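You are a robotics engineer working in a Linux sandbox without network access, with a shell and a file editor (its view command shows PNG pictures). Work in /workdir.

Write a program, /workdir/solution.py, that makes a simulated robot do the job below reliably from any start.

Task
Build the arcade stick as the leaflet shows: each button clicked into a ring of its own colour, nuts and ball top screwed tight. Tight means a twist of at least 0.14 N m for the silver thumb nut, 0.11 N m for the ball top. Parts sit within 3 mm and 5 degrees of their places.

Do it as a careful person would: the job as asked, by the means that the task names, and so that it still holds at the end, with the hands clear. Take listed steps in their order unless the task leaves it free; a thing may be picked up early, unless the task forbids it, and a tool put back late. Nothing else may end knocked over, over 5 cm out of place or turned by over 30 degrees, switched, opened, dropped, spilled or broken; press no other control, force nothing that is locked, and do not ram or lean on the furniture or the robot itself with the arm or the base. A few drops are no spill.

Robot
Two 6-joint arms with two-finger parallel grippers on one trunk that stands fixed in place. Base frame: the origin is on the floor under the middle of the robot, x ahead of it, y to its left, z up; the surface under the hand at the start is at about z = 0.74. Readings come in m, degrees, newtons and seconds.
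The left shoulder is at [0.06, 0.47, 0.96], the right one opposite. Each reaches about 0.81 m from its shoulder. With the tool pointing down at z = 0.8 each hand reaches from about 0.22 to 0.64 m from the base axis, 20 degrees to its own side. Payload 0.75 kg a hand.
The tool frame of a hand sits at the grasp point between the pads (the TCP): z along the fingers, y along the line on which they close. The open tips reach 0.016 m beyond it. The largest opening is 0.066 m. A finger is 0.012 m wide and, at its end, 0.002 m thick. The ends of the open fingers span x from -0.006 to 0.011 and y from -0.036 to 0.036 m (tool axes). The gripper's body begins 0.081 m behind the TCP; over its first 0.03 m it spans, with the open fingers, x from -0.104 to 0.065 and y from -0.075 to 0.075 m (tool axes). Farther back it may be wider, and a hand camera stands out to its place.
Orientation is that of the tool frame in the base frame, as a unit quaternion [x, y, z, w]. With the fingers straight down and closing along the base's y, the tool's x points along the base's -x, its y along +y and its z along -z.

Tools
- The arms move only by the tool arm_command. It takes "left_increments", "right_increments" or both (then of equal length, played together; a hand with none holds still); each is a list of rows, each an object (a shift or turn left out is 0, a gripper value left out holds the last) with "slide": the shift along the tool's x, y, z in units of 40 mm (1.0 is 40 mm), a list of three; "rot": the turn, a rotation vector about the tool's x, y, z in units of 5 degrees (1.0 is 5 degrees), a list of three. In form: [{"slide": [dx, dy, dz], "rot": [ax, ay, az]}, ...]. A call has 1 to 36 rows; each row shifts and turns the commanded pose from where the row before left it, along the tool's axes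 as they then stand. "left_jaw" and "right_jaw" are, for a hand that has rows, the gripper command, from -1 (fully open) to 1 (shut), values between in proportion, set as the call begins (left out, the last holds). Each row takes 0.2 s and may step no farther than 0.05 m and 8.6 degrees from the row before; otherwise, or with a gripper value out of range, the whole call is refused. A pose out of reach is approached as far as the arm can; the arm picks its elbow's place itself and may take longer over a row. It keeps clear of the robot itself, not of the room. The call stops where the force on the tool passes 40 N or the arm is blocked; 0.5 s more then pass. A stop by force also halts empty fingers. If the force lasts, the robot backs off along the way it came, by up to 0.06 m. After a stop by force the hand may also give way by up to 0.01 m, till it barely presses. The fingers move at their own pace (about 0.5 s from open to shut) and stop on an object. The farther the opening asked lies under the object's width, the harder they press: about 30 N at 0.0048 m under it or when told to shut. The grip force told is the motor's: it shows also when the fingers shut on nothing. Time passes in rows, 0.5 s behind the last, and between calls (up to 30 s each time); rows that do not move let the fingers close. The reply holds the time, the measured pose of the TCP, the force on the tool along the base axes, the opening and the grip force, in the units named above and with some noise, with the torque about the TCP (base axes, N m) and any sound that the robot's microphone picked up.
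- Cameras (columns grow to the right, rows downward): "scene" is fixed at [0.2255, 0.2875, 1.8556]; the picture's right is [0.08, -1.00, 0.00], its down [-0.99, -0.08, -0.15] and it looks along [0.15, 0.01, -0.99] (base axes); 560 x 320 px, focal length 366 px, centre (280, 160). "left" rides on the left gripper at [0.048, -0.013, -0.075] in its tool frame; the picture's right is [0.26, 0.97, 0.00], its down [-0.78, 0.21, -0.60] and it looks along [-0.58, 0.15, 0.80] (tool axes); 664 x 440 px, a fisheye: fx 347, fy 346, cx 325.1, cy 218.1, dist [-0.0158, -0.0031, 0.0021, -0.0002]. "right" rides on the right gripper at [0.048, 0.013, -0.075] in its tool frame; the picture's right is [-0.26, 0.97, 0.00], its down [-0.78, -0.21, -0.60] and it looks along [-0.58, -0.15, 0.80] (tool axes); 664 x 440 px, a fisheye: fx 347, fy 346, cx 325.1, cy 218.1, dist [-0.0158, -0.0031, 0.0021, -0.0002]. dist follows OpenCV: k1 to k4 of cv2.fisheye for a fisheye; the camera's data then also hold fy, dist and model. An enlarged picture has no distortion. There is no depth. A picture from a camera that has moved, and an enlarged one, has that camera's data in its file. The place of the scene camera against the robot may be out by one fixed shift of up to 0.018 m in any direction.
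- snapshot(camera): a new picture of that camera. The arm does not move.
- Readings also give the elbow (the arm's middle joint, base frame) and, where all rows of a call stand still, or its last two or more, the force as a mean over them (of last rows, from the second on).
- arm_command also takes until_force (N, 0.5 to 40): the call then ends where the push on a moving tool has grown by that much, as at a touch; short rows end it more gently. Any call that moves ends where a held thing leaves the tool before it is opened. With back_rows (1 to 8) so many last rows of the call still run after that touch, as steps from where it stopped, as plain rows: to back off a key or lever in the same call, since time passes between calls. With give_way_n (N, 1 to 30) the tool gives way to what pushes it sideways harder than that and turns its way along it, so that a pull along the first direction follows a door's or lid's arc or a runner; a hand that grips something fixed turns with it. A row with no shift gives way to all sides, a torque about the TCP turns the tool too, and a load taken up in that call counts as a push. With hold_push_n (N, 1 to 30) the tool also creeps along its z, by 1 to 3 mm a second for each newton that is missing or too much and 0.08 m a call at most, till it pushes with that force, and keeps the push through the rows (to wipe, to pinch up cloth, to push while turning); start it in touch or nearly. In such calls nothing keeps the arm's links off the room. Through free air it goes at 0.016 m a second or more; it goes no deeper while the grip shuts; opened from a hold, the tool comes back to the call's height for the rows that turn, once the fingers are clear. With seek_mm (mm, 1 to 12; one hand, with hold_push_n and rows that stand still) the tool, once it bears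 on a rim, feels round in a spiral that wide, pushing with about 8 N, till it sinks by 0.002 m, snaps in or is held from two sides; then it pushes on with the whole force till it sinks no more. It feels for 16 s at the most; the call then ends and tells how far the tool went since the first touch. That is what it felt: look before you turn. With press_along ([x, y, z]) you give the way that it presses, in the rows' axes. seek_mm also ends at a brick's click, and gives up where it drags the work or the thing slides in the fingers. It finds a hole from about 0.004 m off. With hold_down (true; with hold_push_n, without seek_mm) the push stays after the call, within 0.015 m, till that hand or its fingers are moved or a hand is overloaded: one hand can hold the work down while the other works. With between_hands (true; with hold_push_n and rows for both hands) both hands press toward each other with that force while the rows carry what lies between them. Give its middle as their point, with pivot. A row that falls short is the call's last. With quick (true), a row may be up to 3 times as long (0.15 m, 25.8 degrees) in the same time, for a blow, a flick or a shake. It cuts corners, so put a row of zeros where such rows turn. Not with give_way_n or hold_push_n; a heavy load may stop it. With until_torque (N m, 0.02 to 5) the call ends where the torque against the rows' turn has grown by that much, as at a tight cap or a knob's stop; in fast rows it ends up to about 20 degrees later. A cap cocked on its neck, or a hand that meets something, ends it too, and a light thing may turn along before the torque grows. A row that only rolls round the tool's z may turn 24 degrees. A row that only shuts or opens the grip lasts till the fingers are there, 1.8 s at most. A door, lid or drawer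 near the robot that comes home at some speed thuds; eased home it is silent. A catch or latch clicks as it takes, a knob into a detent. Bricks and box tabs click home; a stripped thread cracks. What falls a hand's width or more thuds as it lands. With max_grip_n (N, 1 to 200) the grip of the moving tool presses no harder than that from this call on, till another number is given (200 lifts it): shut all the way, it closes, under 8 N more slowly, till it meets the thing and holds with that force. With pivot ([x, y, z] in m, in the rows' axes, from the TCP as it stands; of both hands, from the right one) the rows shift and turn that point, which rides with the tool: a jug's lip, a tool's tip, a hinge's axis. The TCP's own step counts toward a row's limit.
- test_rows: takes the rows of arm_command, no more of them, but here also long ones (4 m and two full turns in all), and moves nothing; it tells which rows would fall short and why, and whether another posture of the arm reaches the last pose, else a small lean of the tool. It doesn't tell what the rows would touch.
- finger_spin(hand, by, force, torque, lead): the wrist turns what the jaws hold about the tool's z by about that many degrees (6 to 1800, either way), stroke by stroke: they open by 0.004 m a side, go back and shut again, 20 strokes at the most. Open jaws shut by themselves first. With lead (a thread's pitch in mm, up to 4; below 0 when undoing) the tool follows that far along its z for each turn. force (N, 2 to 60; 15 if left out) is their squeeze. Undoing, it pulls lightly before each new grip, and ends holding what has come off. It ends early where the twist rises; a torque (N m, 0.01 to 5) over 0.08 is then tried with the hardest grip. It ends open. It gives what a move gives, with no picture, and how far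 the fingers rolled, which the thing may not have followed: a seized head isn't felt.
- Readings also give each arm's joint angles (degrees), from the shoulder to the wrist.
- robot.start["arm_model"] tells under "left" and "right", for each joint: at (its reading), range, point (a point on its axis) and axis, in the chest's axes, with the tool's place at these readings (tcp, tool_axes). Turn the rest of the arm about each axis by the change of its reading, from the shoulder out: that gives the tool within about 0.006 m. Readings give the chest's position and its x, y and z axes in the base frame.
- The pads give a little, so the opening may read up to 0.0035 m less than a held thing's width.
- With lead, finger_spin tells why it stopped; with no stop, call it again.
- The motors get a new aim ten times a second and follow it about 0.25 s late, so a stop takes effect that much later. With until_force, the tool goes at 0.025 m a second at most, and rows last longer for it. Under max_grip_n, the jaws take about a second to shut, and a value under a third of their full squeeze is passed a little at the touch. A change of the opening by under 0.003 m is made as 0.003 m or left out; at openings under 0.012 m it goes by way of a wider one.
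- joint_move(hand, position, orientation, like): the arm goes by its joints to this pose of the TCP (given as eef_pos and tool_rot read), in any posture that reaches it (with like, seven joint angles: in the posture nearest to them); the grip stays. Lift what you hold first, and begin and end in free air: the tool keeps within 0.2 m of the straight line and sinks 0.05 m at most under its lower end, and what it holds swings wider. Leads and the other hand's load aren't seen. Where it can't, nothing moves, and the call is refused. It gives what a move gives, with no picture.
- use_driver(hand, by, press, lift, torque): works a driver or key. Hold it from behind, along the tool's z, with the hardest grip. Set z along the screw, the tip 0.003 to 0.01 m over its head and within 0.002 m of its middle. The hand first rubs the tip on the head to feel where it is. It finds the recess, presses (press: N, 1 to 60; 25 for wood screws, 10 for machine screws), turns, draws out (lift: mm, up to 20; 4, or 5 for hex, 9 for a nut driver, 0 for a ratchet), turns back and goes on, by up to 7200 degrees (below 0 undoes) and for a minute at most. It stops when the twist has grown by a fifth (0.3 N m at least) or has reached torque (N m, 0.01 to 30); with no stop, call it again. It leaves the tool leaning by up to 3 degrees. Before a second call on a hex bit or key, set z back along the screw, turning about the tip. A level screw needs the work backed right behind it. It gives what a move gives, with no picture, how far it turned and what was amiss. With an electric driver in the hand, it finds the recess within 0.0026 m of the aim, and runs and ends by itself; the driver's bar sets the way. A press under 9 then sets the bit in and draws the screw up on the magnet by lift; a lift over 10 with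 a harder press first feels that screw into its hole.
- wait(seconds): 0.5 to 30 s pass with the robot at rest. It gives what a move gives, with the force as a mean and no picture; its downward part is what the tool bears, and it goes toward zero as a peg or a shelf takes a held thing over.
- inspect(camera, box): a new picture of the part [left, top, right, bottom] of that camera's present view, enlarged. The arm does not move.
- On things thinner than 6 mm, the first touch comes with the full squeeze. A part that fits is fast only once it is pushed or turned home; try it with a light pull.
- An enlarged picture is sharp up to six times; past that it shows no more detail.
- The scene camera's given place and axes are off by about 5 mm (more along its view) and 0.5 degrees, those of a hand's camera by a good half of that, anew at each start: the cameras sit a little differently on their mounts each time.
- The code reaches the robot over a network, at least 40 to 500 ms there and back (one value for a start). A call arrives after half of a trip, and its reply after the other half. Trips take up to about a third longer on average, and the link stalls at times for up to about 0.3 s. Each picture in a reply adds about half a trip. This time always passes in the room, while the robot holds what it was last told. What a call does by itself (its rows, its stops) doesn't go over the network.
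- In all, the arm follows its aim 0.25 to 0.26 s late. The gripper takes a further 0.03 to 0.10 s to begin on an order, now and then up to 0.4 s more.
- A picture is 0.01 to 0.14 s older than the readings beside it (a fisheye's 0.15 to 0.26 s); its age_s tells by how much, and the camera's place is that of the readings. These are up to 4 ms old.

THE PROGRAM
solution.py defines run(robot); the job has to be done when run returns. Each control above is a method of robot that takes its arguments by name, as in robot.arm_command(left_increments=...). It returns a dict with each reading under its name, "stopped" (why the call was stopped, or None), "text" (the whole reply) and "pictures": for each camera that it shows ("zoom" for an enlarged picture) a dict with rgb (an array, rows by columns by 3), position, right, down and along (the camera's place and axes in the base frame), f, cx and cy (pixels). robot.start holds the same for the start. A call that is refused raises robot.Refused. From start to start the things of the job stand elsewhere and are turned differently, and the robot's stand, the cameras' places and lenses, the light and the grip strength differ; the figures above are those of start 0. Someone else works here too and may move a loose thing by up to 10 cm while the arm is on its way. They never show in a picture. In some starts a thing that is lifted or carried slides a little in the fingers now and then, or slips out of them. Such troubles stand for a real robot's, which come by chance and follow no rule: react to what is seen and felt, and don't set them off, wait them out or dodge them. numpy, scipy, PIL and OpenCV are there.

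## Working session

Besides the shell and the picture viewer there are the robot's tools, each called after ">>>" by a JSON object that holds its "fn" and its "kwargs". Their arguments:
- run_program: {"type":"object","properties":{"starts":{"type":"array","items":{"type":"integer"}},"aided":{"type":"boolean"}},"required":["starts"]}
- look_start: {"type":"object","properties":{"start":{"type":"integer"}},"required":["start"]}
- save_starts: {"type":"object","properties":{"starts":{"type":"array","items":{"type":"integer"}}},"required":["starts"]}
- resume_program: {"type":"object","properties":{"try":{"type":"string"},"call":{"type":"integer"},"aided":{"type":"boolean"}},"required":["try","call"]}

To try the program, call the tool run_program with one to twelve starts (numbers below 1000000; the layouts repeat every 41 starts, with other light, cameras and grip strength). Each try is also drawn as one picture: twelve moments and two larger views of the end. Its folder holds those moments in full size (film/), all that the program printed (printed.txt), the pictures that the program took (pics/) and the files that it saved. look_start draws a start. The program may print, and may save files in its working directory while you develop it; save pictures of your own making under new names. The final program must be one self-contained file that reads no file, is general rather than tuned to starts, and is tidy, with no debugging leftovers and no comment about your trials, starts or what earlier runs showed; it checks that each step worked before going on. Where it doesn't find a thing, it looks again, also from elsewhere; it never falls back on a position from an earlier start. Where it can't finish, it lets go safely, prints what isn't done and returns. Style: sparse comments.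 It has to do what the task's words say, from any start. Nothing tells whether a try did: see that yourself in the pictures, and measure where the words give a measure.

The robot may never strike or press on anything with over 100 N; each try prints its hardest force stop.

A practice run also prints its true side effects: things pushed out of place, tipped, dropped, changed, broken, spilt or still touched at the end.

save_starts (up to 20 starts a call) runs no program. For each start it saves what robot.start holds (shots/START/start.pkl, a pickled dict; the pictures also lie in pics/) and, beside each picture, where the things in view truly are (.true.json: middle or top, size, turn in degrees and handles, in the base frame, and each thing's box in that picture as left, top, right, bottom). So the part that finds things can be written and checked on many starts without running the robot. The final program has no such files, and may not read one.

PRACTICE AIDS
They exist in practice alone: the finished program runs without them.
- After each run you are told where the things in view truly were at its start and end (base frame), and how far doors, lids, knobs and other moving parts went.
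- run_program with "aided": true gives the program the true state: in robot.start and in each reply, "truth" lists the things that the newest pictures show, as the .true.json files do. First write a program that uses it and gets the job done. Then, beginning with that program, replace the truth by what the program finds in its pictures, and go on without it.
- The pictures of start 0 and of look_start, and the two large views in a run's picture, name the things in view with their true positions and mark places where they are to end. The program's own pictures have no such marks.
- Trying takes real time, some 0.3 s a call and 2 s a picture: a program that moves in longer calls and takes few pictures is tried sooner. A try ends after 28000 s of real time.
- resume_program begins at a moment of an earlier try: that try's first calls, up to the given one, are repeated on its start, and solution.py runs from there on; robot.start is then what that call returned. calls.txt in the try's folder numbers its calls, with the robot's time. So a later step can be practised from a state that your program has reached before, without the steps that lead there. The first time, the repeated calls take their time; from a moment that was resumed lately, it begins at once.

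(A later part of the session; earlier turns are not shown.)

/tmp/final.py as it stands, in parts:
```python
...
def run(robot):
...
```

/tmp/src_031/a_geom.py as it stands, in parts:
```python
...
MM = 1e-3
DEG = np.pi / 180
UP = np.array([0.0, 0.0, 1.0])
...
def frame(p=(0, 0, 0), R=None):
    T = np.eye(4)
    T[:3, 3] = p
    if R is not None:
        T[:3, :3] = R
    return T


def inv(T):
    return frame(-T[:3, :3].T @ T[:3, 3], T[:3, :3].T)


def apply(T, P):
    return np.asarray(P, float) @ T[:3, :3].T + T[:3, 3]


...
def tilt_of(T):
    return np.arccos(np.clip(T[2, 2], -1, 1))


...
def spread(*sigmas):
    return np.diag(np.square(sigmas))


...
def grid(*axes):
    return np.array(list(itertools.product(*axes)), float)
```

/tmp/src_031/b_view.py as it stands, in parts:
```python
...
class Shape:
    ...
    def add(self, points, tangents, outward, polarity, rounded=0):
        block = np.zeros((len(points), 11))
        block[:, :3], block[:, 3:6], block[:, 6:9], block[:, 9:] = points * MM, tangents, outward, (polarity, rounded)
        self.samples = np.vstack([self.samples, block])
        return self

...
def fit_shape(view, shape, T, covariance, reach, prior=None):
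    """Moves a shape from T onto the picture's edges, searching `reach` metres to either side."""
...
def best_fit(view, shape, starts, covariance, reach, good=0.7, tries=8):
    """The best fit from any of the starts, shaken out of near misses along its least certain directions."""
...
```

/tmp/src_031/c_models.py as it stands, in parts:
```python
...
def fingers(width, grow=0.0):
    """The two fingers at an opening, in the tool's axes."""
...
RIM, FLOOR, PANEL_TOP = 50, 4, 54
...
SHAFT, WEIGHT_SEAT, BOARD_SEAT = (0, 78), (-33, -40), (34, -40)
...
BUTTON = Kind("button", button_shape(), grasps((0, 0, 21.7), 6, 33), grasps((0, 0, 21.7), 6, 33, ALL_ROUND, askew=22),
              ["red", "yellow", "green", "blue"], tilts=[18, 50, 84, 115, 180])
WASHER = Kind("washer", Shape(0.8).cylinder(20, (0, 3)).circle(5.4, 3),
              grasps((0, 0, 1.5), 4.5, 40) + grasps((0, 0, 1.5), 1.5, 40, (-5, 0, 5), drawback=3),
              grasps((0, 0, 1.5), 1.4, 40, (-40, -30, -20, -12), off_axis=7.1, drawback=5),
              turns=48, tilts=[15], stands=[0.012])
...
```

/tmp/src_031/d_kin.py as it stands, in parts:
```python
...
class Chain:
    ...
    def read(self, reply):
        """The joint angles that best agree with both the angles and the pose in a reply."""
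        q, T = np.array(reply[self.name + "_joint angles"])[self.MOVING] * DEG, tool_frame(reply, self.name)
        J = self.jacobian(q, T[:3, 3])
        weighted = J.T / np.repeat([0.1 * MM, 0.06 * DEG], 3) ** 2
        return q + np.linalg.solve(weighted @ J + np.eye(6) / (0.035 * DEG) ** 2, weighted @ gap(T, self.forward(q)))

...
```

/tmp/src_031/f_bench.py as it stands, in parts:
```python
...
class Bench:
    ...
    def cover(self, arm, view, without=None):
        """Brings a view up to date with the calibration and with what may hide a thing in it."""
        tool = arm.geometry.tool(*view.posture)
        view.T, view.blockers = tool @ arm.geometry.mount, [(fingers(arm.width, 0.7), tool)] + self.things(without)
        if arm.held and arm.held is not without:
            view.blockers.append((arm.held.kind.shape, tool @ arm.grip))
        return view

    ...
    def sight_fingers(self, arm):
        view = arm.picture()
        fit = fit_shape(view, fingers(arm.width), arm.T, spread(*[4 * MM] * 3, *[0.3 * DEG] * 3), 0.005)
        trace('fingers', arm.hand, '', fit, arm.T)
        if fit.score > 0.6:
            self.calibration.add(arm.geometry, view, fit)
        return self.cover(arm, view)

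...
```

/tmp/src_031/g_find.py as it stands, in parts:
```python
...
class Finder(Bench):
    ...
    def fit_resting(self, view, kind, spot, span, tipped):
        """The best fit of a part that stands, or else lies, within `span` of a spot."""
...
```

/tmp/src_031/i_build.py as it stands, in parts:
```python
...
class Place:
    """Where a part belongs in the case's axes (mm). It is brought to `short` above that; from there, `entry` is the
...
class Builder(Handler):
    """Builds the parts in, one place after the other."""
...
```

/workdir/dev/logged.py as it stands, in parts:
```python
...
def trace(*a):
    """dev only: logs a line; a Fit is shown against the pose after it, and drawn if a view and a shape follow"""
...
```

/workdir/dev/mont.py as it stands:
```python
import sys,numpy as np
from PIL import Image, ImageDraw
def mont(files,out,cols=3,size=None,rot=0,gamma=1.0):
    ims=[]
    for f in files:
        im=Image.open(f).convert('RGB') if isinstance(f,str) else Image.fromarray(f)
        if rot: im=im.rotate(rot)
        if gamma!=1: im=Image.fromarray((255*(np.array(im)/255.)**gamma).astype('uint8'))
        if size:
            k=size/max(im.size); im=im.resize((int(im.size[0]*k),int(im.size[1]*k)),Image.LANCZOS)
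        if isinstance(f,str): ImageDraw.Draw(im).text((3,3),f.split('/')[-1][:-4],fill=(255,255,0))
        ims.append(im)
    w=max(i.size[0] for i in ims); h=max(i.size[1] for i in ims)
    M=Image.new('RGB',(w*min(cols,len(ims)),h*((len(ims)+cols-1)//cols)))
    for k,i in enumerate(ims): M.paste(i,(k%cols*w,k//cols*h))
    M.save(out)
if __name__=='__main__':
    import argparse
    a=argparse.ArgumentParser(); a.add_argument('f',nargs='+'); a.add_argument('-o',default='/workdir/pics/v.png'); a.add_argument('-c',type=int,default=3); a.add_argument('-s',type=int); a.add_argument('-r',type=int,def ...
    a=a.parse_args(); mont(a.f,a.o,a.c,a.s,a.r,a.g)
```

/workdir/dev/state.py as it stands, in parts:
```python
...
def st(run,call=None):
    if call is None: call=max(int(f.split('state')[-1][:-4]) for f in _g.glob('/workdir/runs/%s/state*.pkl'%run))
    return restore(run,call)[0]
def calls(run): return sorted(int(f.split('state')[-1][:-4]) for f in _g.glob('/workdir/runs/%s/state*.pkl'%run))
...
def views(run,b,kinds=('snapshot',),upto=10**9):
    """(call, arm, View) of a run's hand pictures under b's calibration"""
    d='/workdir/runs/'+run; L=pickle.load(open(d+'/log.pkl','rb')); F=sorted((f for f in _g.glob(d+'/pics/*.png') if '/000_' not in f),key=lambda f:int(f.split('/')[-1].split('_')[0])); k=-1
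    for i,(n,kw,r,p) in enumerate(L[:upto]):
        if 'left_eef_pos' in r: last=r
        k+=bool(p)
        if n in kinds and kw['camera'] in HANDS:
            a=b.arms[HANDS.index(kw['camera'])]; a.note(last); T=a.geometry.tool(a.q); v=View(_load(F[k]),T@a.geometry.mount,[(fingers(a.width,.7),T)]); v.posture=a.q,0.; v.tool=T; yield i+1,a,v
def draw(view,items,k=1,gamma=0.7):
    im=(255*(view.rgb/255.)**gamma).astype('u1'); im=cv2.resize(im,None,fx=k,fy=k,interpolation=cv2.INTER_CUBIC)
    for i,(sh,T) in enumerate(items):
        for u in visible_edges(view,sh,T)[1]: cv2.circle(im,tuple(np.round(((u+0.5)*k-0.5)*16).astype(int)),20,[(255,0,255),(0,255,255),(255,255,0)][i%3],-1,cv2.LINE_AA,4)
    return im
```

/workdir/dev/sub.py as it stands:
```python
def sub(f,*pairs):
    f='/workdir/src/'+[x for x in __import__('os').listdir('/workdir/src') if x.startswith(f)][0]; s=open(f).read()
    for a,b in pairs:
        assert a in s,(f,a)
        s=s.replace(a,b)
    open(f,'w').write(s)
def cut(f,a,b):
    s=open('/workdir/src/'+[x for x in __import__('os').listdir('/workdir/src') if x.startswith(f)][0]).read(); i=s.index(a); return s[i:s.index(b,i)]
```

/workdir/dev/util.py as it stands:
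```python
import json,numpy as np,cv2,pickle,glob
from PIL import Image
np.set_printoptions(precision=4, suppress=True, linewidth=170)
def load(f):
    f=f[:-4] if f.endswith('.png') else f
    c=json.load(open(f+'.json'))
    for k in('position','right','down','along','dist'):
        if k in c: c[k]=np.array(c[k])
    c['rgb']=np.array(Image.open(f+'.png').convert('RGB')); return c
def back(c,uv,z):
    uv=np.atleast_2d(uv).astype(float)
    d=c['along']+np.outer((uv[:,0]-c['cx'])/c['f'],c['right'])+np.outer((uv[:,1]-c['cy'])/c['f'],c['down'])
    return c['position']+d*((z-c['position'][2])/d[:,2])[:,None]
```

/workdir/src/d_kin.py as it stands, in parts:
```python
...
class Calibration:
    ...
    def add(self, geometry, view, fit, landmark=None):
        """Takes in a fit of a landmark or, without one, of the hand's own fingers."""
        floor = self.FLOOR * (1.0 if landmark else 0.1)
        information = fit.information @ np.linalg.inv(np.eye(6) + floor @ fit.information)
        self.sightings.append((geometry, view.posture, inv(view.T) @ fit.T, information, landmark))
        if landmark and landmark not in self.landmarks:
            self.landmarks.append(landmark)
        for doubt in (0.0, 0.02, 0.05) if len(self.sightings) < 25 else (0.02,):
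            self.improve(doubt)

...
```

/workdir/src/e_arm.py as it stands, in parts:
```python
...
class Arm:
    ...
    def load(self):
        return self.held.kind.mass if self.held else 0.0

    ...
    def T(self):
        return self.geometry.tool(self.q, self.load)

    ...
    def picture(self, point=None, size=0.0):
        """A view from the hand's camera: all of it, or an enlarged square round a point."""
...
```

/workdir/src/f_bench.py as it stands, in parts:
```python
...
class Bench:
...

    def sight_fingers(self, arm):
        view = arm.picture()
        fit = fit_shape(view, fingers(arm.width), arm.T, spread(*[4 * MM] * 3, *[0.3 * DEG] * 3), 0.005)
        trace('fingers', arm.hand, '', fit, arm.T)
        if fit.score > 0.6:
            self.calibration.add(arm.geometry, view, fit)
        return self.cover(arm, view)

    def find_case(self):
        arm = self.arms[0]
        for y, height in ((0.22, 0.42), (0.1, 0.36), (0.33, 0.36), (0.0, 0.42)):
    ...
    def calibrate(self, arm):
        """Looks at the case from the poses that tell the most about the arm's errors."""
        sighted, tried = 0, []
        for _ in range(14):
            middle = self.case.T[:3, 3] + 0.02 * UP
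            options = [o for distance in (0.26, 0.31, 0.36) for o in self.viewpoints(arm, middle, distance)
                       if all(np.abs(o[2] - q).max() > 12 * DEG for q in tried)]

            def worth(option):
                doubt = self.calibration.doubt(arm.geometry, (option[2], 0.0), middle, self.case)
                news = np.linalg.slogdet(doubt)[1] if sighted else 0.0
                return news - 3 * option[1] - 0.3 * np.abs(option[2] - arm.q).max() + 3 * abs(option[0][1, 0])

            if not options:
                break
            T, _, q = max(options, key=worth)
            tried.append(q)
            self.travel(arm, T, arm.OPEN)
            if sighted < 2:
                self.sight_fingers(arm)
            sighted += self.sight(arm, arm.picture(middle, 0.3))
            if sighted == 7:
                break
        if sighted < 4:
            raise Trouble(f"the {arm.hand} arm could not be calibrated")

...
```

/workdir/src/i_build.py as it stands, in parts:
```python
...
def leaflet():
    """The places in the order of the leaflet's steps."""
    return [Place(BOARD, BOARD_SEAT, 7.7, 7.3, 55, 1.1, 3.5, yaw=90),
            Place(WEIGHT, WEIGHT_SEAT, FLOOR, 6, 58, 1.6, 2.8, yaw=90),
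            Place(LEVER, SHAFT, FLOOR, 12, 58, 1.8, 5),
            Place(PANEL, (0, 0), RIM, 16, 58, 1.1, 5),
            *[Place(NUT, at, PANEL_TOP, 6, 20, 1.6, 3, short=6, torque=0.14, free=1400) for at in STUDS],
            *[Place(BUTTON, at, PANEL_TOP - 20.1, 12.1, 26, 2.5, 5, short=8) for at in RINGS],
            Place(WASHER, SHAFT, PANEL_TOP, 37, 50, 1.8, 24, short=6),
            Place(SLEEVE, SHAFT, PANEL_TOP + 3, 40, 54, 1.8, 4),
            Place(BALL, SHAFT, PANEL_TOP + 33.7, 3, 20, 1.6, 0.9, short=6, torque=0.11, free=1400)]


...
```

```bash
cd /workdir; cat src/e_arm.py | sed -n 1,249p
```

```text
# ---------------------------------------------------------------- the arms

_, SHOULDER, ELBOW, _, BEND, ROLL = np.eye(6)
WRIST = np.array([0, 0, 0, 1, 1, 1])


class Trouble(Exception):
    """A step that did not work out."""


class Arm:
    """Moves one arm in true coordinates, making up for the droop and the friction of its joints."""

    DROOP = np.array([0, 0.17, 0.13, 0.1, 0.3, 0]) * DEG
    FRICTION = np.array([0.1, 0.06, 0.3, 0.11, 0.1, 0.12]) * DEG
    LOAD_FRICTION = np.array([0, 0.08, 0, 0, 0, 0]) * DEG
    OPEN = 0.066

    def __init__(self, robot, hand):
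        self.robot, self.hand = robot, hand
        self.chain = Chain(robot.start, hand)
        self.lens = robot.start["pictures"][hand]
        self.geometry = Geometry(self.chain, inv(tool_frame(robot.start, hand)) @ camera_frame(self.lens))
        self.parked = False
        self.held = self.grasp = self.grip = self.pressed = None
        self.slack, self.borne, self.heard, self.mat_tints = np.zeros(6), 0.0, "", []
        self.note(robot.start)

    def note(self, reply):
        self.reply, self.stopped = reply, reply.get("stopped")
        self.q = self.chain.read(reply)
        self.width = reply[self.hand + "_gripper_width"]
        self.lift = reply[self.hand + "_wrist_force"][2]
        self.twist = -float(tool_frame(reply, self.hand)[:3, 2] @ reply[self.hand + "_ft_torque"])
        self.heard += reply.get("heard") or ""

    @property
    def load(self):
        return self.held.kind.mass if self.held else 0.0

    @property
    def T(self):
        return self.geometry.tool(self.q, self.load)

    @property
    def empty(self):
        """Whether the fingers have closed on what they should be holding."""
        return self.width < self.grasp.width - 0.006

    @property
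    def aim(self):
        return self.q if self.pressed is None else self.pressed

    def strain(self, q, load):
        """By how many N m the shoulder's load is above what it lifts with ease."""
        return self.chain.gravity(q, load)[1] - 11.0

    def awkwardness(self, q, load, care):
        """How ill a posture suits fine work: near the trunk, with a straight or wound-up wrist, or under strain."""
        if q[0] > 69 * DEG or abs(q[3]) > 75 * DEG or q[4] < 6 * DEG or abs(q[5]) > 165 * DEG:
            return np.inf
        return (max(26 - q[4] / DEG, 0) / 6) ** 2 + care * max(self.strain(q, load), 0)

    def body(self, opening=0.0):
        """Points on the hand and on what it holds, in the tool's axes."""
        points = hand_points(max(self.width, opening))
        return np.vstack([points, apply(self.grip, self.held.kind.points)]) if self.held else points

    def joints(self, T):
        q = self.geometry.joints(T, self.load)
        if q is None:
            raise Trouble("a pose is out of reach")
        return q

    def spare_reach(self, T):
        wrist = T[..., :3, 3] - self.chain.hand * T[..., :3, 2]
        span = norm(self.chain.upper) + self.chain.fore
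        return span - np.linalg.norm(wrist - apply(self.geometry.base, self.chain.shoulder), axis=-1)

    def within_reach(self, T):
        """T, drawn toward the shoulder as far as it has to be."""
        inward = unit((self.chain.shoulder - T[:3, 3]) * [1, 1, 0])
        return frame(T[:3, 3] + 1.3 * max(0.0, 0.004 - self.spare_reach(T)) * inward, T[:3, :3])

    def motors(self, q, load):
        return q - self.DROOP * self.chain.gravity(q, load)

    def play(self, q):
        return self.FRICTION + self.LOAD_FRICTION * np.abs(self.chain.gravity(q, self.load))

    def lose_track(self):
        self.slack, self.pressed, self.borne = np.zeros(6), None, self.load

    def send(self, rows, opening=None, **options):
        if opening is not None:
            options[self.hand + "_jaw"] = float(np.clip(1 - 2 * opening / self.OPEN, -1, 1))
        for first in range(0, len(rows), 36):
            self.note(self.robot.arm_command(**{self.hand + "_increments": rows[first:first + 36]}, **options))
            if self.stopped:
                self.lose_track()
                return False
        return True

    def follow(self, way, rest=0, push=None, ease=False, **options):
        """Sends a row for each of the joint readings on the way; False if the call was stopped.

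        With a `push` in newtons the way's end stays the aim, reached or not, and the hand bears down that much
        more. With `ease` the joints end in the middle of their play."""
        motors = self.motors(self.aim, self.borne)
        rows, aim = [], self.chain.forward(motors + self.play(motors) * self.slack)
        limit = 2.9 if options.get("quick") else 0.97
        loads = np.linspace(self.borne, self.load - (push or 0) / 9.81, len(way) + 1)[1:]
        for q, load in zip(way, loads if push else np.full(len(way), self.load)):
            motors, before = self.motors(q, load), motors
            self.slack = np.clip(self.slack + (motors - before) / (0.03 * DEG), -1, 1) * (not ease)
            step = gap(self.chain.forward(motors + self.play(motors) * self.slack), aim)
            parts = int(max(norm(step[:3]) / 0.05, norm(step[3:]) / (8.6 * DEG)) / limit) + 1
            for _ in range(parts):
                R, aim = aim[:3, :3], nudged(aim, step / parts)
                rows.append({"slide": (step[:3] @ R / parts / 0.04).tolist(),
                             "rot": (step[3:] @ R / parts / (5 * DEG)).tolist()})
        self.pressed, self.borne, self.parked = None if push is None else way[-1], loads[-1], False
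        return self.send(rows + [{"slide": [0, 0, 0]}] * rest, **options)

    def way(self, poses, stride=0.02, turn=8 * DEG, q=None):
        """Joint readings from here through the poses, with a soft start and a halt at each."""
        way, q = [], self.q if q is None else q
        for T in poses:
            goal = self.joints(T)
            step = gap(self.chain.forward(goal), self.chain.forward(q))
            size = max(norm(step[:3]) / stride, norm(step[3:]) / turn, abs(goal[5] - q[5]) / turn)
            shares = np.r_[0.4, np.ones(int(size)), 0.4].cumsum() if size > 0.4 else np.ones(1)
            way += self.chain.between(q, goal, shares / shares[-1])[:-1] + [goal] * (1 + (size > 1))
            q = goal
        return way

    def go(self, *poses, stride=0.02, **options):
        if not self.follow(self.way(poses, stride), **options):
            raise Trouble(f"the {self.hand} arm was stopped: {self.stopped}")

    def glide(self, q, rows, **options):
        return self.follow(list(np.linspace(self.aim, q, rows + 1)[1:]), **options)

    def set_fingers(self, opening, **options):
        self.send([{"slide": [0, 0, 0]}] * 3, opening, **options)

    def slopes(self, point):
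        """How a point on the tool shifts and how the tool turns about the vertical with each joint."""
        return self.chain.jacobian(self.geometry.true_joints(self.q, self.load), point)[[0, 1, 2, 5]]

    def fine_step(self, point, miss, lifter=SHOULDER):
        """The change of the shoulder's pitch, or of the elbow, and of the wrist that makes up for a small miss."""
        step, joints = np.zeros(6), lifter + WRIST > 0
        step[joints] = np.linalg.solve(self.slopes(point)[:, joints], miss[[0, 1, 2, 5]])
        return step * (np.abs(step) > 0.08 * DEG) / max(1.0, np.abs(step).max() / (7 * DEG))

    def settle(self, T, ride, across, along, radius=0.0):
        """Brings a frame that rides with the tool to T; the last bit is left to the joints that stick least."""
        free = self.lift
        for attempt in range(8):
            now = self.T @ ride
            miss = gap(T, now)
            if self.lift - free > 12:
                self.relax()
                break
            if abs(miss[2]) > 0.008 or norm(miss[:2]) > 0.004 or norm(miss[3:5]) * max(radius, 0.07) > 0.002:
                self.go(T @ inv(ride), stride=0.012)
            elif abs(miss[2]) > along * max(1, 0.4 + 0.3 * attempt):
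                self.follow([self.q + self.fine_step(now[:3, 3], miss)])
            elif norm(miss[:2]) + abs(miss[5]) * radius > across:
                self.follow([self.q + 0.85 * self.fine_step(now[:3, 3], miss * [1, 1, 0, 0, 0, 1]) * WRIST])
            else:
                return True
        return False

    def line_up(self, T, ride, across, radius):
        """Sets the wrist so that the shoulder alone can lower a frame to T; by how much it will miss."""
        for left in range(4, -1, -1):
            now = self.T @ ride
            miss, drop = gap(T, now), self.slopes(now[:3, 3])[:, 1]
            rest = miss[[0, 1, 2, 5]] - drop * miss[2] / drop[2]
            if not left or norm(rest[:2]) + abs(rest[3]) * radius < across:
                return -rest[:2]
            self.follow([self.q + 0.85 * self.fine_step(now[:3, 3], miss) * WRIST])

    def shoulder_step(self, height):
        return SHOULDER * height / self.slopes(self.T[:3, 3])[2, 1]

    def dip(self, depth):
        """Lowers the aim by the shoulder alone."""
        return self.glide(self.aim + self.shoulder_step(-depth), 2, push=0)

    def rise(self, height):
        """Stops pressing and lifts the tool by the shoulder alone."""
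        return self.follow([np.where(SHOULDER, self.q, self.aim) + self.shoulder_step(height)])

    def pull_up(self, height):
        """Lifts the tool dead straight, by the elbow and the wrist."""
        start = self.T
        for _ in range(12):
            risen = self.T[2, 3] - start[2, 3]
            if risen > height or self.q[2] < 18 * DEG:
                break
            self.follow([self.q + self.fine_step(self.T[:3, 3], gap(lifted(start, risen + 0.005), self.T), ELBOW)])

    @property
    def roll(self):
        """The last joint's angle, clockwise as seen from the wrist."""
        return self.chain.side * self.aim[5]

    def stance(self, point, spare=0.006):
        """The most upright way in which the tool gets to a point."""
        outward = point - self.chain.shoulder
        for lean in np.arange(0, 50, 1.5) * DEG:
            R = rot_z(np.arctan2(outward[1], outward[0])) @ rot_y(-lean) @ DOWN
            if self.spare_reach(backed(frame(point, R), 0.01)) > spare:
                break
        return R

    def turn(self, angle, **options):
        """Rolls the hand by its last joint alone."""
        goal = self.aim + ROLL * self.chain.side * angle
        return self.glide(goal, int(abs(angle) / (22 * DEG)) + 1, quick=True, **options)

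    def press(self, T, push, stride=0.004):
        """Goes to T or as near as it can get, and bears down."""
        way = self.way([T], stride, q=self.pressed)
        return self.follow(way + way[-1:] * int(1 + push / 8), 1, push)

    def relax(self):
        self.follow([self.q], ease=True)

    def picture(self, point=None, size=0.0):
        """A view from the hand's camera: all of it, or an enlarged square round a point."""
        camera = self.T @ self.geometry.mount
        if point is None:
            reply = self.robot.snapshot(camera=self.hand)
        else:
            reply = self.robot.inspect(camera=self.hand, box=View(self.lens, camera).box_round(point, size))
        self.heard += reply.get("heard") or ""
        view = View(reply["pictures"][self.hand if point is None else "zoom"], camera)
        view.posture = self.q, self.load
        return view

    def tints(self, rgb):
        """Tints in this hand's pictures, against the mat's."""
        return tint(rgb) - np.median(self.mat_tints, 0)
```

```bash
cd /workdir; cat > /tmp/f.py <<'E'
exec(open('/workdir/dev/state.py').read())
import sys,time
from multiprocessing import Pool
class R0:
    Refused=RuntimeError
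def one(run):
    start=pickle.load(open('/workdir/runs/%s/start.pkl'%run,'rb')); r=R0(); r.start=start
    b=Builder(r); out=[]
    for c,a,v in views(run,b,upto=32):
        if a.width<0.06: continue
        sh=fingers(a.width); T=v.tool; doubt=spread(*[4*MM]*3,*[0.3*DEG]*3)
        f0=fit_shape(v,sh,T,doubt,0.005); t=time.time()
        starts=[T@frame(s) for s in grid(*[(-0.005,0,0.005)]*2,(-0.008,0,0.008))]
        f1=best_fit(v,sh,starts,doubt,0.004,0.7)
        out.append('%s %3d %s old %.2f %s new %.2f %s %.1fs'%(run,c,a.hand[0],f0.score,((inv(T)@f0.T)[:3,3]*1e3).round(1),f1.score,((inv(T)@f1.T)[:3,3]*1e3).round(1),time.time()-t))
        if run.endswith('t20') and a.hand=='left': cv2.imwrite('/tmp/f%d.png'%c,draw(v,[(sh,f0.T),(sh,f1.T)])[...,::-1])
    return out
runs=[d.split('/')[-1] for d in sorted(_g.glob('/workdir/runs/031_*')+_g.glob('/workdir/runs/028_*'))]
with Pool(6) as p:
    for o in p.map(one,runs):
        for l in o:
            w=l.split(); 
            if 't20' in l or abs(float(w[4])-float(l.split('new ')[1].split()[0]))>0.03: print(l)
E
nproc; time python3 /tmp/f.py 2>&1 | tail -30 | cut -c1-150
```

```text
2
028_start7  26 r old 0.49 [-2.8 -0.1 -2.2] new 0.98 [-0.3  2.2 -6.7] 1.1s
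028_start9   9 l old 0.43 [4.4 0.3 0.2] new 0.64 [ 3.1  0.2 -7.6] 1.4s
031_start14  23 r old 0.52 [-0.3 -0.9  0. ] new 0.66 [ 3.5  2.8 -9.4] 1.5s
031_start14  26 r old 0.66 [-0.3 -1.   0.1] new 0.62 [ 1.6 -1.9 -4.3] 1.5s
031_start20   3 l old 0.38 [ 1.6 -0.4 -3.7] new 0.84 [-6.3  4.3  0.4] 1.1s
031_start20   6 l old 0.04 [ 1.2  0.5 -0.2] new 0.92 [-5.   4.8 -2.4] 1.2s
031_start20   9 l old 0.29 [1.5 3.5 3.2] new 0.74 [-4.   1.9 -8.2] 1.1s
031_start20  23 r old 0.78 [ 3.8 -0.5 -0.2] new 0.81 [ 3.8 -0.5 -0.4] 1.1s
031_start20  26 r old 0.61 [ 3.7 -0.6 -0.2] new 0.61 [ 3.7 -0.6 -0.2] 1.5s
031_start21  26 r old 0.77 [-2.3 -0.2 -1.6] new 0.80 [-2.5 -0.2 -2.9] 1.2s
031_start22   6 l old 0.66 [-1.9  2.   3.8] new 0.77 [-3.8  1.6 -8.2] 1.2s
031_start22  23 r old 0.38 [0.7 0.8 2.1] new 0.73 [  4.2  -1.1 -14.3] 1.2s
031_start23  26 r old 0.84 [-1.6 -0.1  0.2] new 0.67 [-3.   0.1 -8.3] 1.4s
031_start24   3 l old 0.85 [ 1.3 -1.9 -3.7] new 0.80 [ 1.9 -2.8 -6.1] 1.1s
031_start24   6 l old 0.65 [-0.3 -0.4  0.1] new 0.86 [ 1.8 -2.6 -5.9] 1.1s
031_start24   9 l old 0.48 [-0.4 -0.3  0.1] new 0.78 [ 1.6 -2.3 -5.2] 1.1s
031_start24  26 r old 0.56 [ 1.4  0.6 -2.6] new 0.72 [ 1.5  0.6 -2.6] 1.2s
031_start25   3 l old 0.98 [-1.3  0.1  0.2] new 0.80 [-2.6 -0.1 -8.4] 1.2s
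031_start25   6 l old 0.98 [-1.3  0.2  0.2] new 0.82 [-2.6 -0.  -7.9] 1.1s
031_start25   9 l old 0.82 [-1.2  0.3  0.2] new 0.77 [-2.5  0.  -7.9] 1.2s
031_start25  26 r old 0.72 [ 2.5  0.4 -0.7] new 0.82 [ 1.5  0.4 -6.8] 1.1s
031_start26   3 l old 0.95 [-0.2 -0.4  0.1] new 0.75 [-1.7 -0.7 -8.5] 1.0s
031_start26   6 l old 0.95 [-0.3 -0.4  0.1] new 0.86 [-1.7 -0.6 -8.5] 1.1s
031_start26   9 l old 0.78 [-0.4 -0.4  0.1] new 0.66 [ 0.4 -1.2 -1.1] 1.5s
031_start27  23 r old 0.41 [-0.8 -2.  -0.1] new 0.45 [ 2.2  0.2 -6.4] 1.4s
031_start28   9 l old 0.71 [-0.2 -1.2  1.4] new 0.79 [ 0.1 -1.6  0.5] 1.2s
031_start28  23 r old 0.75 [-0.4  1.2  2.8] new 0.78 [ 2.   4.  -6.7] 1.2s
031_start29   9 l old 0.28 [ 5.8 -0.4  1.6] new 0.67 [ 4.  -0.7 -8.7] 1.4s
031_start29  23 r old 0.66 [ 6.3  0.4 -6.9] new 0.80 [ 3.8 -2.4 -0.2] 1.1s
031_start30   9 l old 0.33 [ 3.2 -0.6 -3.9] new 0.77 [ 2.6 -6.9 -8.7] 1.1s
real	0m28.205s
user	0m54.544s
sys	0m0.874s
```

```bash
cd /workdir; for r in runs/031_* runs/028_*; do echo "$r $(grep -h '  press 16' $r/log.txt | sed -E 's/.*\[ *([-0-9.]+) +([-0-9.]+) +([-0-9.]+).*/\3/' | tr '\n' ' ')"; done | cut -c1-100; sed -n 1,10p src/c_models.py; python3 - <<'E'
import re
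s=open('/tmp/f.py').read()
s=s.replace("f1=best_fit(v,sh,starts,doubt,0.004,0.7)","f1=max((fit_shape(v,sh,S,doubt,0.004,T) for S in starts),key=lambda f:f.score)")
open('/tmp/f.py','w').write(s)
E
python3 /tmp/f.py 2>&1 | tail -30 | cut -c1-150; python3 -c "
import cv2,numpy as np
cv2.imwrite('/tmp/v.png',np.hstack([cv2.imread('/tmp/f%d.png'%c) for c in (3,6)]))"
```

```text
runs/031_start14 1.4 1. 0.8 0.8 1.2 0.7 0.7 1.2 
runs/031_start20 6.9 6.6 7. 6.8 7.7 7.6 8. 0.9 
runs/031_start21 0.7 
runs/031_start22 1.1 1.5 1.4 1.3 1.7 0.9 1.8 1.1 
runs/031_start23 0.3 1.1 0.8 0.4 0.4 0.9 1.9 1.7 
runs/031_start24 1.1 1.1 1.3 1.5 1.4 1.2 1.6 1.1 
runs/031_start25 1.4 1.2 1.3 1.3 1.2 0.9 0.2 0.6 
runs/031_start26 0.2 -0.4 0.1 0.2 -0.3 -0.3 -0.4 -0.2 
runs/031_start27 0.8 0.9 0.5 0.7 0.7 0.8 1.3 1.7 
runs/031_start28 0.8 0.8 0.5 0.9 0.8 0.8 1.6 1.9 
runs/031_start29 0.8 1.2 0.9 0.9 0.7 0.8 1.3 0.6 
runs/031_start30 1.4 1.2 1.2 1.1 1.5 1.6 1.2 1.2 
runs/028_start10 0.7 0.2 0.5 0.4 0.7 0.4 0.5 0.9 
runs/028_start13 1.2 1.4 1.2 1.6 1.4 1.3 1.3 2. 
runs/028_start14 1.3 1. 0.9 1.1 1.1 1. 0.7 0.1 
runs/028_start15 1.3 0.7 0.8 1.4 1.1 0.4 0.4 0.9 
runs/028_start16 1. 1.1 1.2 1.2 1.3 1.2 1.2 1.2 
runs/028_start17 0.6 1.3 0.6 0.8 0.8 0.9 1.2 0.8 
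runs/028_start19 
runs/028_start4 0.1 0.2 0.6 0.2 0.2 0.7 1.2 1.1 
runs/028_start5 0.4 0.3 0.8 0.3 -0.1 0.3 0.1 -0. 
runs/028_start6 0.4 0.1 0.8 0.4 0.3 0.5 0.4 0.8 
runs/028_start7 1. 1.2 0.9 1.3 1.1 1.2 0.9 1.1 
runs/028_start9 1.3 1. 0.9 1.5 0.8 0.7 1.1 1.2 


# ---------------------------------------------------------------- the hand and the parts (mm)

FINGER_TIP = [(8.6, 0, 16), (-1.35, 0, 16), (8.6, 2, 16), (-1.35, 2, 16)]
FINGER_WAIST = [(15.8, 3.6, -20), (-14.2, 3.6, -20), (15.8, 17.8, -20), (-14.2, 17.8, -20)]
FINGER_BASE = [(x, y, z) for x, z in ((16, -20), (-15, -20), (28, -33), (32, -45), (30, -81), (-30, -81))
               for y in (4 - z / 20, 28)]


028_start15  26 r old 0.04 [ 0.7 -1.4  0.6] new 0.88 [ 4.9  1.6 -4.1] 1.2s
028_start16   6 l old 0.49 [-4.1  0.2 -1.5] new 0.78 [-1.  -1.6  0.2] 1.1s
028_start16   9 l old 0.39 [ 3.1 -4.   2.5] new 0.47 [-3.8  0.  -1.7] 1.1s
028_start16  23 r old 0.63 [ 2.8 -0.4 -4.1] new 0.83 [ 0.2 -3.1  2.5] 1.2s
028_start16  26 r old 0.62 [ 2.8 -0.4 -3.9] new 0.81 [ 0.3 -3.1  2.4] 1.2s
028_start17   9 l old 0.40 [ 3.8 -3.   2. ] new 0.60 [-1.3  0.1  0.2] 1.1s
028_start5   6 l old 0.34 [ 2.5 -0.8 -3. ] new 0.95 [-3.4 -3.1  2.3] 1.1s
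028_start6   6 l old 0.94 [ 0.6 -3.6 -3. ] new 0.97 [-1.3 -2.   0.2] 1.1s
028_start7  23 r old 0.48 [-3.1 -0.3 -2. ] new 0.62 [-1.5  0.5 -0.6] 1.1s
028_start7  26 r old 0.49 [-2.8 -0.1 -2.2] new 0.79 [-0.7  1.   0.1] 1.2s
028_start9   9 l old 0.43 [4.4 0.3 0.2] new 0.63 [ 3.1  0.2 -7.6] 1.2s
031_start20   3 l old 0.38 [ 1.6 -0.4 -3.7] new 0.84 [-6.   4.4 -0.2] 1.2s
031_start20   6 l old 0.04 [ 1.2  0.5 -0.2] new 0.92 [-5.1  4.8 -2.1] 1.1s
031_start20   9 l old 0.29 [1.5 3.5 3.2] new 0.50 [-5.8  4.5 -0.8] 1.1s
031_start20  23 r old 0.78 [ 3.8 -0.5 -0.2] new 0.79 [ 3.8 -0.5 -0.2] 1.1s
031_start20  26 r old 0.61 [ 3.7 -0.6 -0.2] new 0.61 [ 3.7 -0.6 -0.2] 1.1s
031_start22   9 l old 0.85 [ 1.  -0.6 -1.2] new 0.90 [ 1.  -0.6 -1.1] 1.1s
031_start22  23 r old 0.38 [0.7 0.8 2.1] new 0.81 [-0.4  0.8 -3.4] 1.1s
031_start24   6 l old 0.65 [-0.3 -0.4  0.1] new 0.88 [ 1.4 -2.  -4.2] 1.1s
031_start24   9 l old 0.48 [-0.4 -0.3  0.1] new 0.83 [ 1.3 -1.9 -3.9] 1.1s
031_start24  23 r old 0.76 [ 1.3  0.4 -2.1] new 0.80 [ 1.2  0.3 -2. ] 1.2s
031_start24  26 r old 0.56 [ 1.4  0.6 -2.6] new 0.70 [ 1.9  1.2 -4.1] 1.2s
031_start26   9 l old 0.78 [-0.4 -0.4  0.1] new 0.85 [-0.4 -0.4  0.1] 1.0s
031_start26  23 r old 0.87 [-2.6  0.7  3.1] new 0.97 [-1.1  2.   0.4] 1.1s
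031_start28   3 l old 0.87 [-0.2 -1.1  1.6] new 0.90 [ 0.2 -1.5  0.9] 1.1s
031_start28   9 l old 0.71 [-0.2 -1.2  1.4] new 0.87 [ 0.1 -1.5  0.8] 1.1s
031_start29   3 l old 0.84 [ 0.9  1.9 -0.6] new 0.92 [0.1 1.7 0.4] 1.1s
031_start29   9 l old 0.28 [ 5.8 -0.4  1.6] new 0.66 [ 4.  -0.7 -8.6] 1.2s
031_start29  23 r old 0.66 [ 6.3  0.4 -6.9] new 0.80 [ 3.8 -2.4 -0.2] 1.2s
031_start30   9 l old 0.33 [ 3.2 -0.6 -3.9] new 0.90 [-1.9 -2.9  2.6] 1.2s
```

View /tmp/v.png

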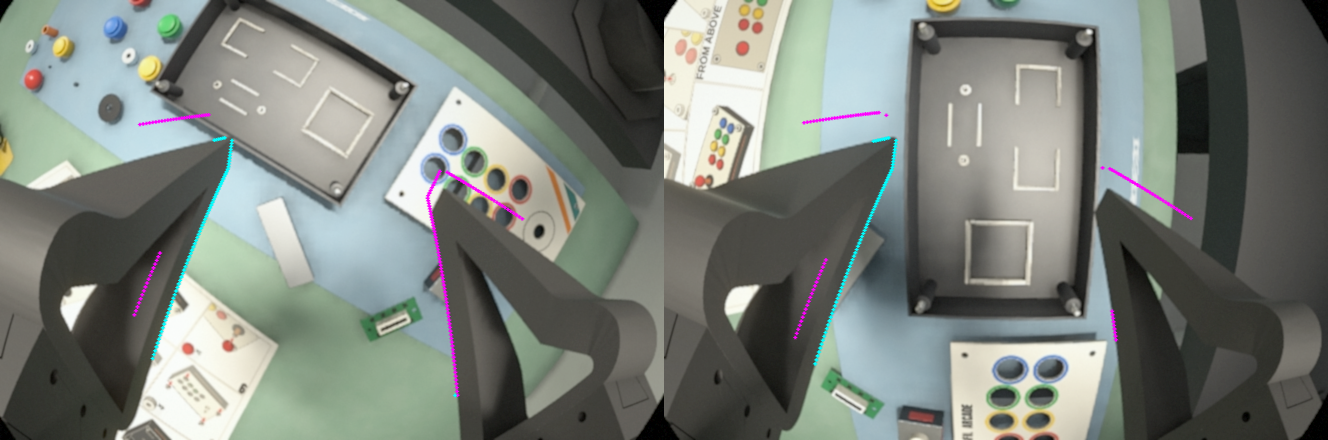

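```bash
cd /workdir; python3 - <<'E'
s=open('/tmp/f.py').read()
s=s.replace("sh=fingers(a.width);","v.blockers=[]; sh=fingers(a.width);")
s=s.replace("if 't20' in l or abs(float(w[4])-float(l.split('new ')[1].split()[0]))>0.03: print(l)","if 't20' in l or abs(float(w[4])-float(l.split('new ')[1].split()[0]))>0.02: print(l)\n        ALL.append(o)").replace("with Pool","ALL=[]\nwith Pool")
s+='''
import re
for o in ALL:
    for h in 'lr':
        V=np.array([[float(x) for x in re.findall(r'\\[(.*?)\\]',l)[1].split()]+[float(l.split('new ')[1].split()[0])] for l in o if l.split()[2]==h])
        print(o[0].split()[0][4:],h,V[:,:3].mean(0).round(1),'ptp %.1f'%np.ptp(V[:,:3],axis=0).max(),'min %.2f'%V[:,3].min(),end=' | ')
    print()
'''
open('/tmp/f.py','w').write(s)
E
python3 /tmp/f.py 2>&1 | tail -50 | cut -c1-150; python3 -c "
import cv2,numpy as np
cv2.imwrite('/tmp/v.png',np.hstack([cv2.imread('/tmp/f%d.png'%c) for c in (3,6)]))"
```

```text
028_start10   9 l old 0.67 [  4.1   0.8 -10.1] new 0.77 [ 1.5  3.7 -3.6] 1.3s
028_start14   9 l old 0.64 [-2.3  0.2 -5.1] new 0.69 [-5.1  2.9  1.2] 1.4s
028_start16  23 r old 0.64 [ 2.8 -0.5 -4.1] new 0.82 [ 0.4 -3.1  2. ] 1.1s
028_start16  26 r old 0.66 [ 2.9 -0.5 -4. ] new 0.83 [ 0.4 -3.1  2.2] 1.3s
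028_start5   6 l old 0.60 [ 1.6 -1.1 -8.4] new 0.89 [-3.3 -3.   2.2] 1.4s
028_start9   9 l old 0.62 [ 3.1  0.2 -7.6] new 0.66 [ 0.6  3.  -1.1] 1.5s
031_start14   9 l old 0.63 [-2.3  0.3 -5.1] new 0.67 [-5.1  2.9  1.2] 1.3s
031_start20   3 l old 0.28 [ 0.1  1.2 -0.1] new 0.79 [-5.3  4.6 -1.6] 1.1s
031_start20   6 l old 0.25 [ 2.6 -0.5 -0.4] new 0.87 [-5.3  4.7 -1.6] 1.5s
031_start20   9 l old 0.50 [-1.8  2.5 -0.1] new 0.67 [-5.3  4.7 -1.8] 1.4s
031_start20  23 r old 0.77 [ 3.8 -0.5 -0.4] new 0.77 [ 3.8 -0.5 -0.4] 1.3s
031_start20  26 r old 0.66 [ 3.7 -0.6 -0.2] new 0.66 [ 3.7 -0.6 -0.2] 1.5s
031_start22   9 l old 0.66 [ 0.7 -0.7 -2.7] new 0.68 [-2.   1.9  3.9] 1.3s
031_start25  26 r old 0.63 [ 2.5  0.3 -0.8] new 0.66 [ 5.3  3.1 -7.7] 1.5s
start10 l [ 1.5  3.6 -3.5] ptp 0.1 min 0.77 | start10 r [0.8 1.6 1.3] ptp 0.0 min 0.77 | 
start13 l [ 3.2 -0.3 -2. ] ptp 0.2 min 0.71 | start13 r [ 4.3  3.  -1.8] ptp 7.5 min 0.66 | 
start14 l [-5.1  2.9  1.2] ptp 0.1 min 0.69 | start14 r [-0.1 -1.2 -0.4] ptp 0.1 min 0.71 | 
start15 l [ 1.2 -3.5  4. ] ptp 0.1 min 0.73 | start15 r [ 4.9  1.4 -4.1] ptp 0.1 min 0.71 | 
start16 l [-2.4 -1.4 -5.1] ptp 0.3 min 0.72 | start16 r [ 0.4 -3.1  2.1] ptp 0.2 min 0.82 | 
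start17 l [-1.5  0.  -1. ] ptp 0.3 min 0.73 | start17 r [ 4.5 -0.2 -3.8] ptp 0.1 min 0.77 | 
start19 l [-1.3 -1.8  0.7] ptp 0.2 min 0.72 | start19 r [ 1.9 -1.2 -5.8] ptp 0.1 min 0.79 | 
start4 l [ 1.   0.7 -0.8] ptp 0.2 min 0.81 | start4 r [ 4.  -0.4 -2. ] ptp 0.2 min 0.72 | 
start5 l [-3.3 -3.   2.2] ptp 0.1 min 0.73 | start5 r [-1.9  2.  -0.4] ptp 0.1 min 0.76 | 
start6 l [ 0.9 -3.9 -3.9] ptp 0.1 min 0.79 | start6 r [1.2 1.5 2.8] ptp 0.1 min 0.78 | 
start7 l [-0.9 -2.7  4.1] ptp 0.2 min 0.68 | start7 r [-0.3  2.1 -7. ] ptp 0.1 min 0.77 | 
start9 l [ 0.6  3.  -1.1] ptp 0.1 min 0.66 | start9 r [ 1.7 -1.2  3. ] ptp 0.1 min 0.86 | 
start14 l [-5.1  2.9  1.2] ptp 0.1 min 0.67 | start14 r [-0.1 -1.2 -0.4] ptp 0.1 min 0.72 | 
start20 l [-5.3  4.7 -1.7] ptp 0.2 min 0.67 | start20 r [ 3.8 -0.6 -0.3] ptp 0.2 min 0.66 | 
start21 l [ 0.9 -2.   1.3] ptp 0.1 min 0.76 | start21 r [-2.5 -0.2 -2.7] ptp 0.2 min 0.77 | 
start22 l [-2.   1.9  3.9] ptp 0.2 min 0.68 | start22 r [-0.5  0.8 -3.7] ptp 0.2 min 0.72 | 
start23 l [-0.1 -3.1 -0.1] ptp 0.2 min 0.85 | start23 r [-1.4 -0.3  1.6] ptp 0.1 min 0.67 | 
start24 l [ 1.7 -2.5 -5.6] ptp 0.1 min 0.61 | start24 r [ 2.   1.4 -4.3] ptp 0.2 min 0.64 | 
start25 l [-1.2  0.3  0.2] ptp 0.2 min 0.78 | start25 r [ 3.9  1.8 -4.2] ptp 6.9 min 0.66 | 
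start26 l [-0.2 -0.4  0.6] ptp 0.1 min 0.72 | start26 r [-2.6  0.7  2.7] ptp 0.1 min 0.82 | 
start27 l [ 2.2 -0.1 -4.7] ptp 0.1 min 0.67 | start27 r [-0.4 -2.2 -2.1] ptp 0.0 min 0.70 | 
start28 l [-0.2 -1.3  1.2] ptp 0.1 min 0.68 | start28 r [ 1.7  3.7 -5.8] ptp 0.2 min 0.62 | 
start29 l [ 1.2  2.2 -1.6] ptp 0.1 min 0.74 | start29 r [ 3.9 -2.4 -0.4] ptp 0.1 min 0.79 | 
start30 l [-2.1 -2.8  2. ] ptp 0.2 min 0.71 | start30 r [ 1.   1.7 -1.2] ptp 0.1 min 0.79 | 
```

View /tmp/v.png

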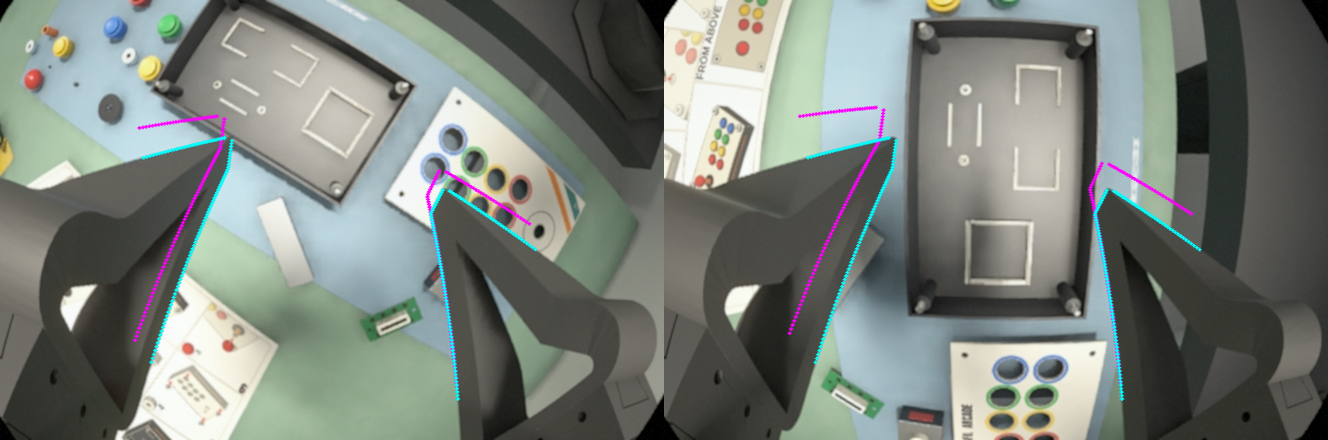

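```bash
cd /workdir; python3 - <<'E'
exec(open('/workdir/dev/sub.py').read())
sub('i_', ("Place(WASHER, SHAFT, PANEL_TOP, 37, 50, 1.8, 24, short=6)","Place(WASHER, SHAFT, PANEL_TOP, 37, 50, 1.8, 16, short=6)"))
sub('f_', ('''    def sight_fingers(self, arm):
        view = arm.picture()
        fit = fit_shape(view, fingers(arm.width), arm.T, spread(*[4 * MM] * 3, *[0.3 * DEG] * 3), 0.005)
        trace('fingers', arm.hand, '', fit, arm.T)
        if fit.score > 0.6:
            self.calibration.add(arm.geometry, view, fit)
''','''    def sight_fingers(self, arm):
        """Fits the hand's own fingers; the best such fit so far tells where its camera sits."""
        view, shape, doubt = arm.picture(), fingers(arm.width), spread(*[4 * MM] * 3, *[0.3 * DEG] * 3)
        starts = [arm.T @ frame(shift * MM) for shift in grid((-5, 0, 5), (-5, 0, 5), (-8, 0, 8))]
        fit = max((fit_shape(view, shape, T, doubt, 0.004, arm.T) for T in starts), key=lambda fit: fit.score)
        trace('fingers', arm.hand, '', fit, arm.T)
        if fit.score > arm.finger_score:
            arm.finger_score = fit.score
            self.calibration.add(arm.geometry, view, fit)
'''),('''            if sighted < 2:
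                self.sight_fingers(arm)''','''            if sighted < 2 or arm.finger_score < 0.78:
                self.sight_fingers(arm)'''))
sub('e_', ("        self.parked = False\n        self.held","        self.parked, self.finger_score = False, 0.5\n        self.held"))
sub('d_', ('''        """Takes in a fit of a landmark or, without one, of the hand's own fingers."""
''','''        """Takes in a fit of a landmark or, without one, of the hand's own fingers in place of the last."""
        self.sightings = [sighting for sighting in self.sightings
                          if landmark or sighting[-1] or sighting[0] is not geometry]
'''))
E
cat > /tmp/g.py <<'E'
exec(open('/workdir/dev/state.py').read())
run='031_start21'; print(calls(run)); b=st(run,max(c for c in calls(run) if c<=958)); ims=[]
d='/workdir/runs/'+run; L=pickle.load(open(d+'/log.pkl','rb'))
for c,a,v in views(run,b,kinds=('inspect',),upto=998):
    if c not in (958,997): continue
    b.cover(a,v); spot=np.array([0.391,0.026,0.747]); items=[]
    for tilts in ([18,50,84,115,180],[115],[130],[145],[160]):
        BUTTON.tilts=tilts; f=b.fit_resting(v,BUTTON,spot,0.014,True)
        print(c,tilts,'%.2f/%d'%(f.score,f.count),round(tilt_of(f.T)/DEG),apply(f.T,BUTTON.height/2*UP).round(3),(f.T[:3,2]).round(2)); items.append((BUTTON.shape,f.T))
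    ims.append(cv2.resize(draw(v,items[1:4]),(560,560)))
cv2.imwrite('/tmp/v.png',np.hstack(ims)[...,::-1])
E
python3 /tmp/g.py
```

```text
[118, 145, 201, 238, 266, 398, 558, 695, 869, 951, 1207]
958 [18, 50, 84, 115, 180] 0.28/300 119 [0.396 0.028 0.765] [ 0.01  0.87 -0.49]
958 [115] 0.28/300 119 [0.396 0.028 0.765] [ 0.01  0.87 -0.49]
958 [130] 0.52/300 128 [0.395 0.029 0.762] [-0.08  0.78 -0.62]
958 [145] 0.29/288 135 [0.396 0.029 0.765] [-0.15  0.69 -0.71]
958 [160] 0.19/292 152 [0.395 0.029 0.763] [-0.3   0.36 -0.88]
997 [18, 50, 84, 115, 180] 0.27/296 121 [0.395 0.031 0.765] [-0.12  0.85 -0.51]
997 [115] 0.27/296 121 [0.395 0.031 0.765] [-0.12  0.85 -0.51]
997 [130] 0.67/299 128 [0.395 0.03  0.764] [-0.08  0.78 -0.62]
997 [145] 0.12/279 141 [0.394 0.016 0.767] [ 0.16  0.61 -0.78]
997 [160] 0.11/300 162 [0.395 0.034 0.764] [ 0.28 -0.14 -0.95]
```

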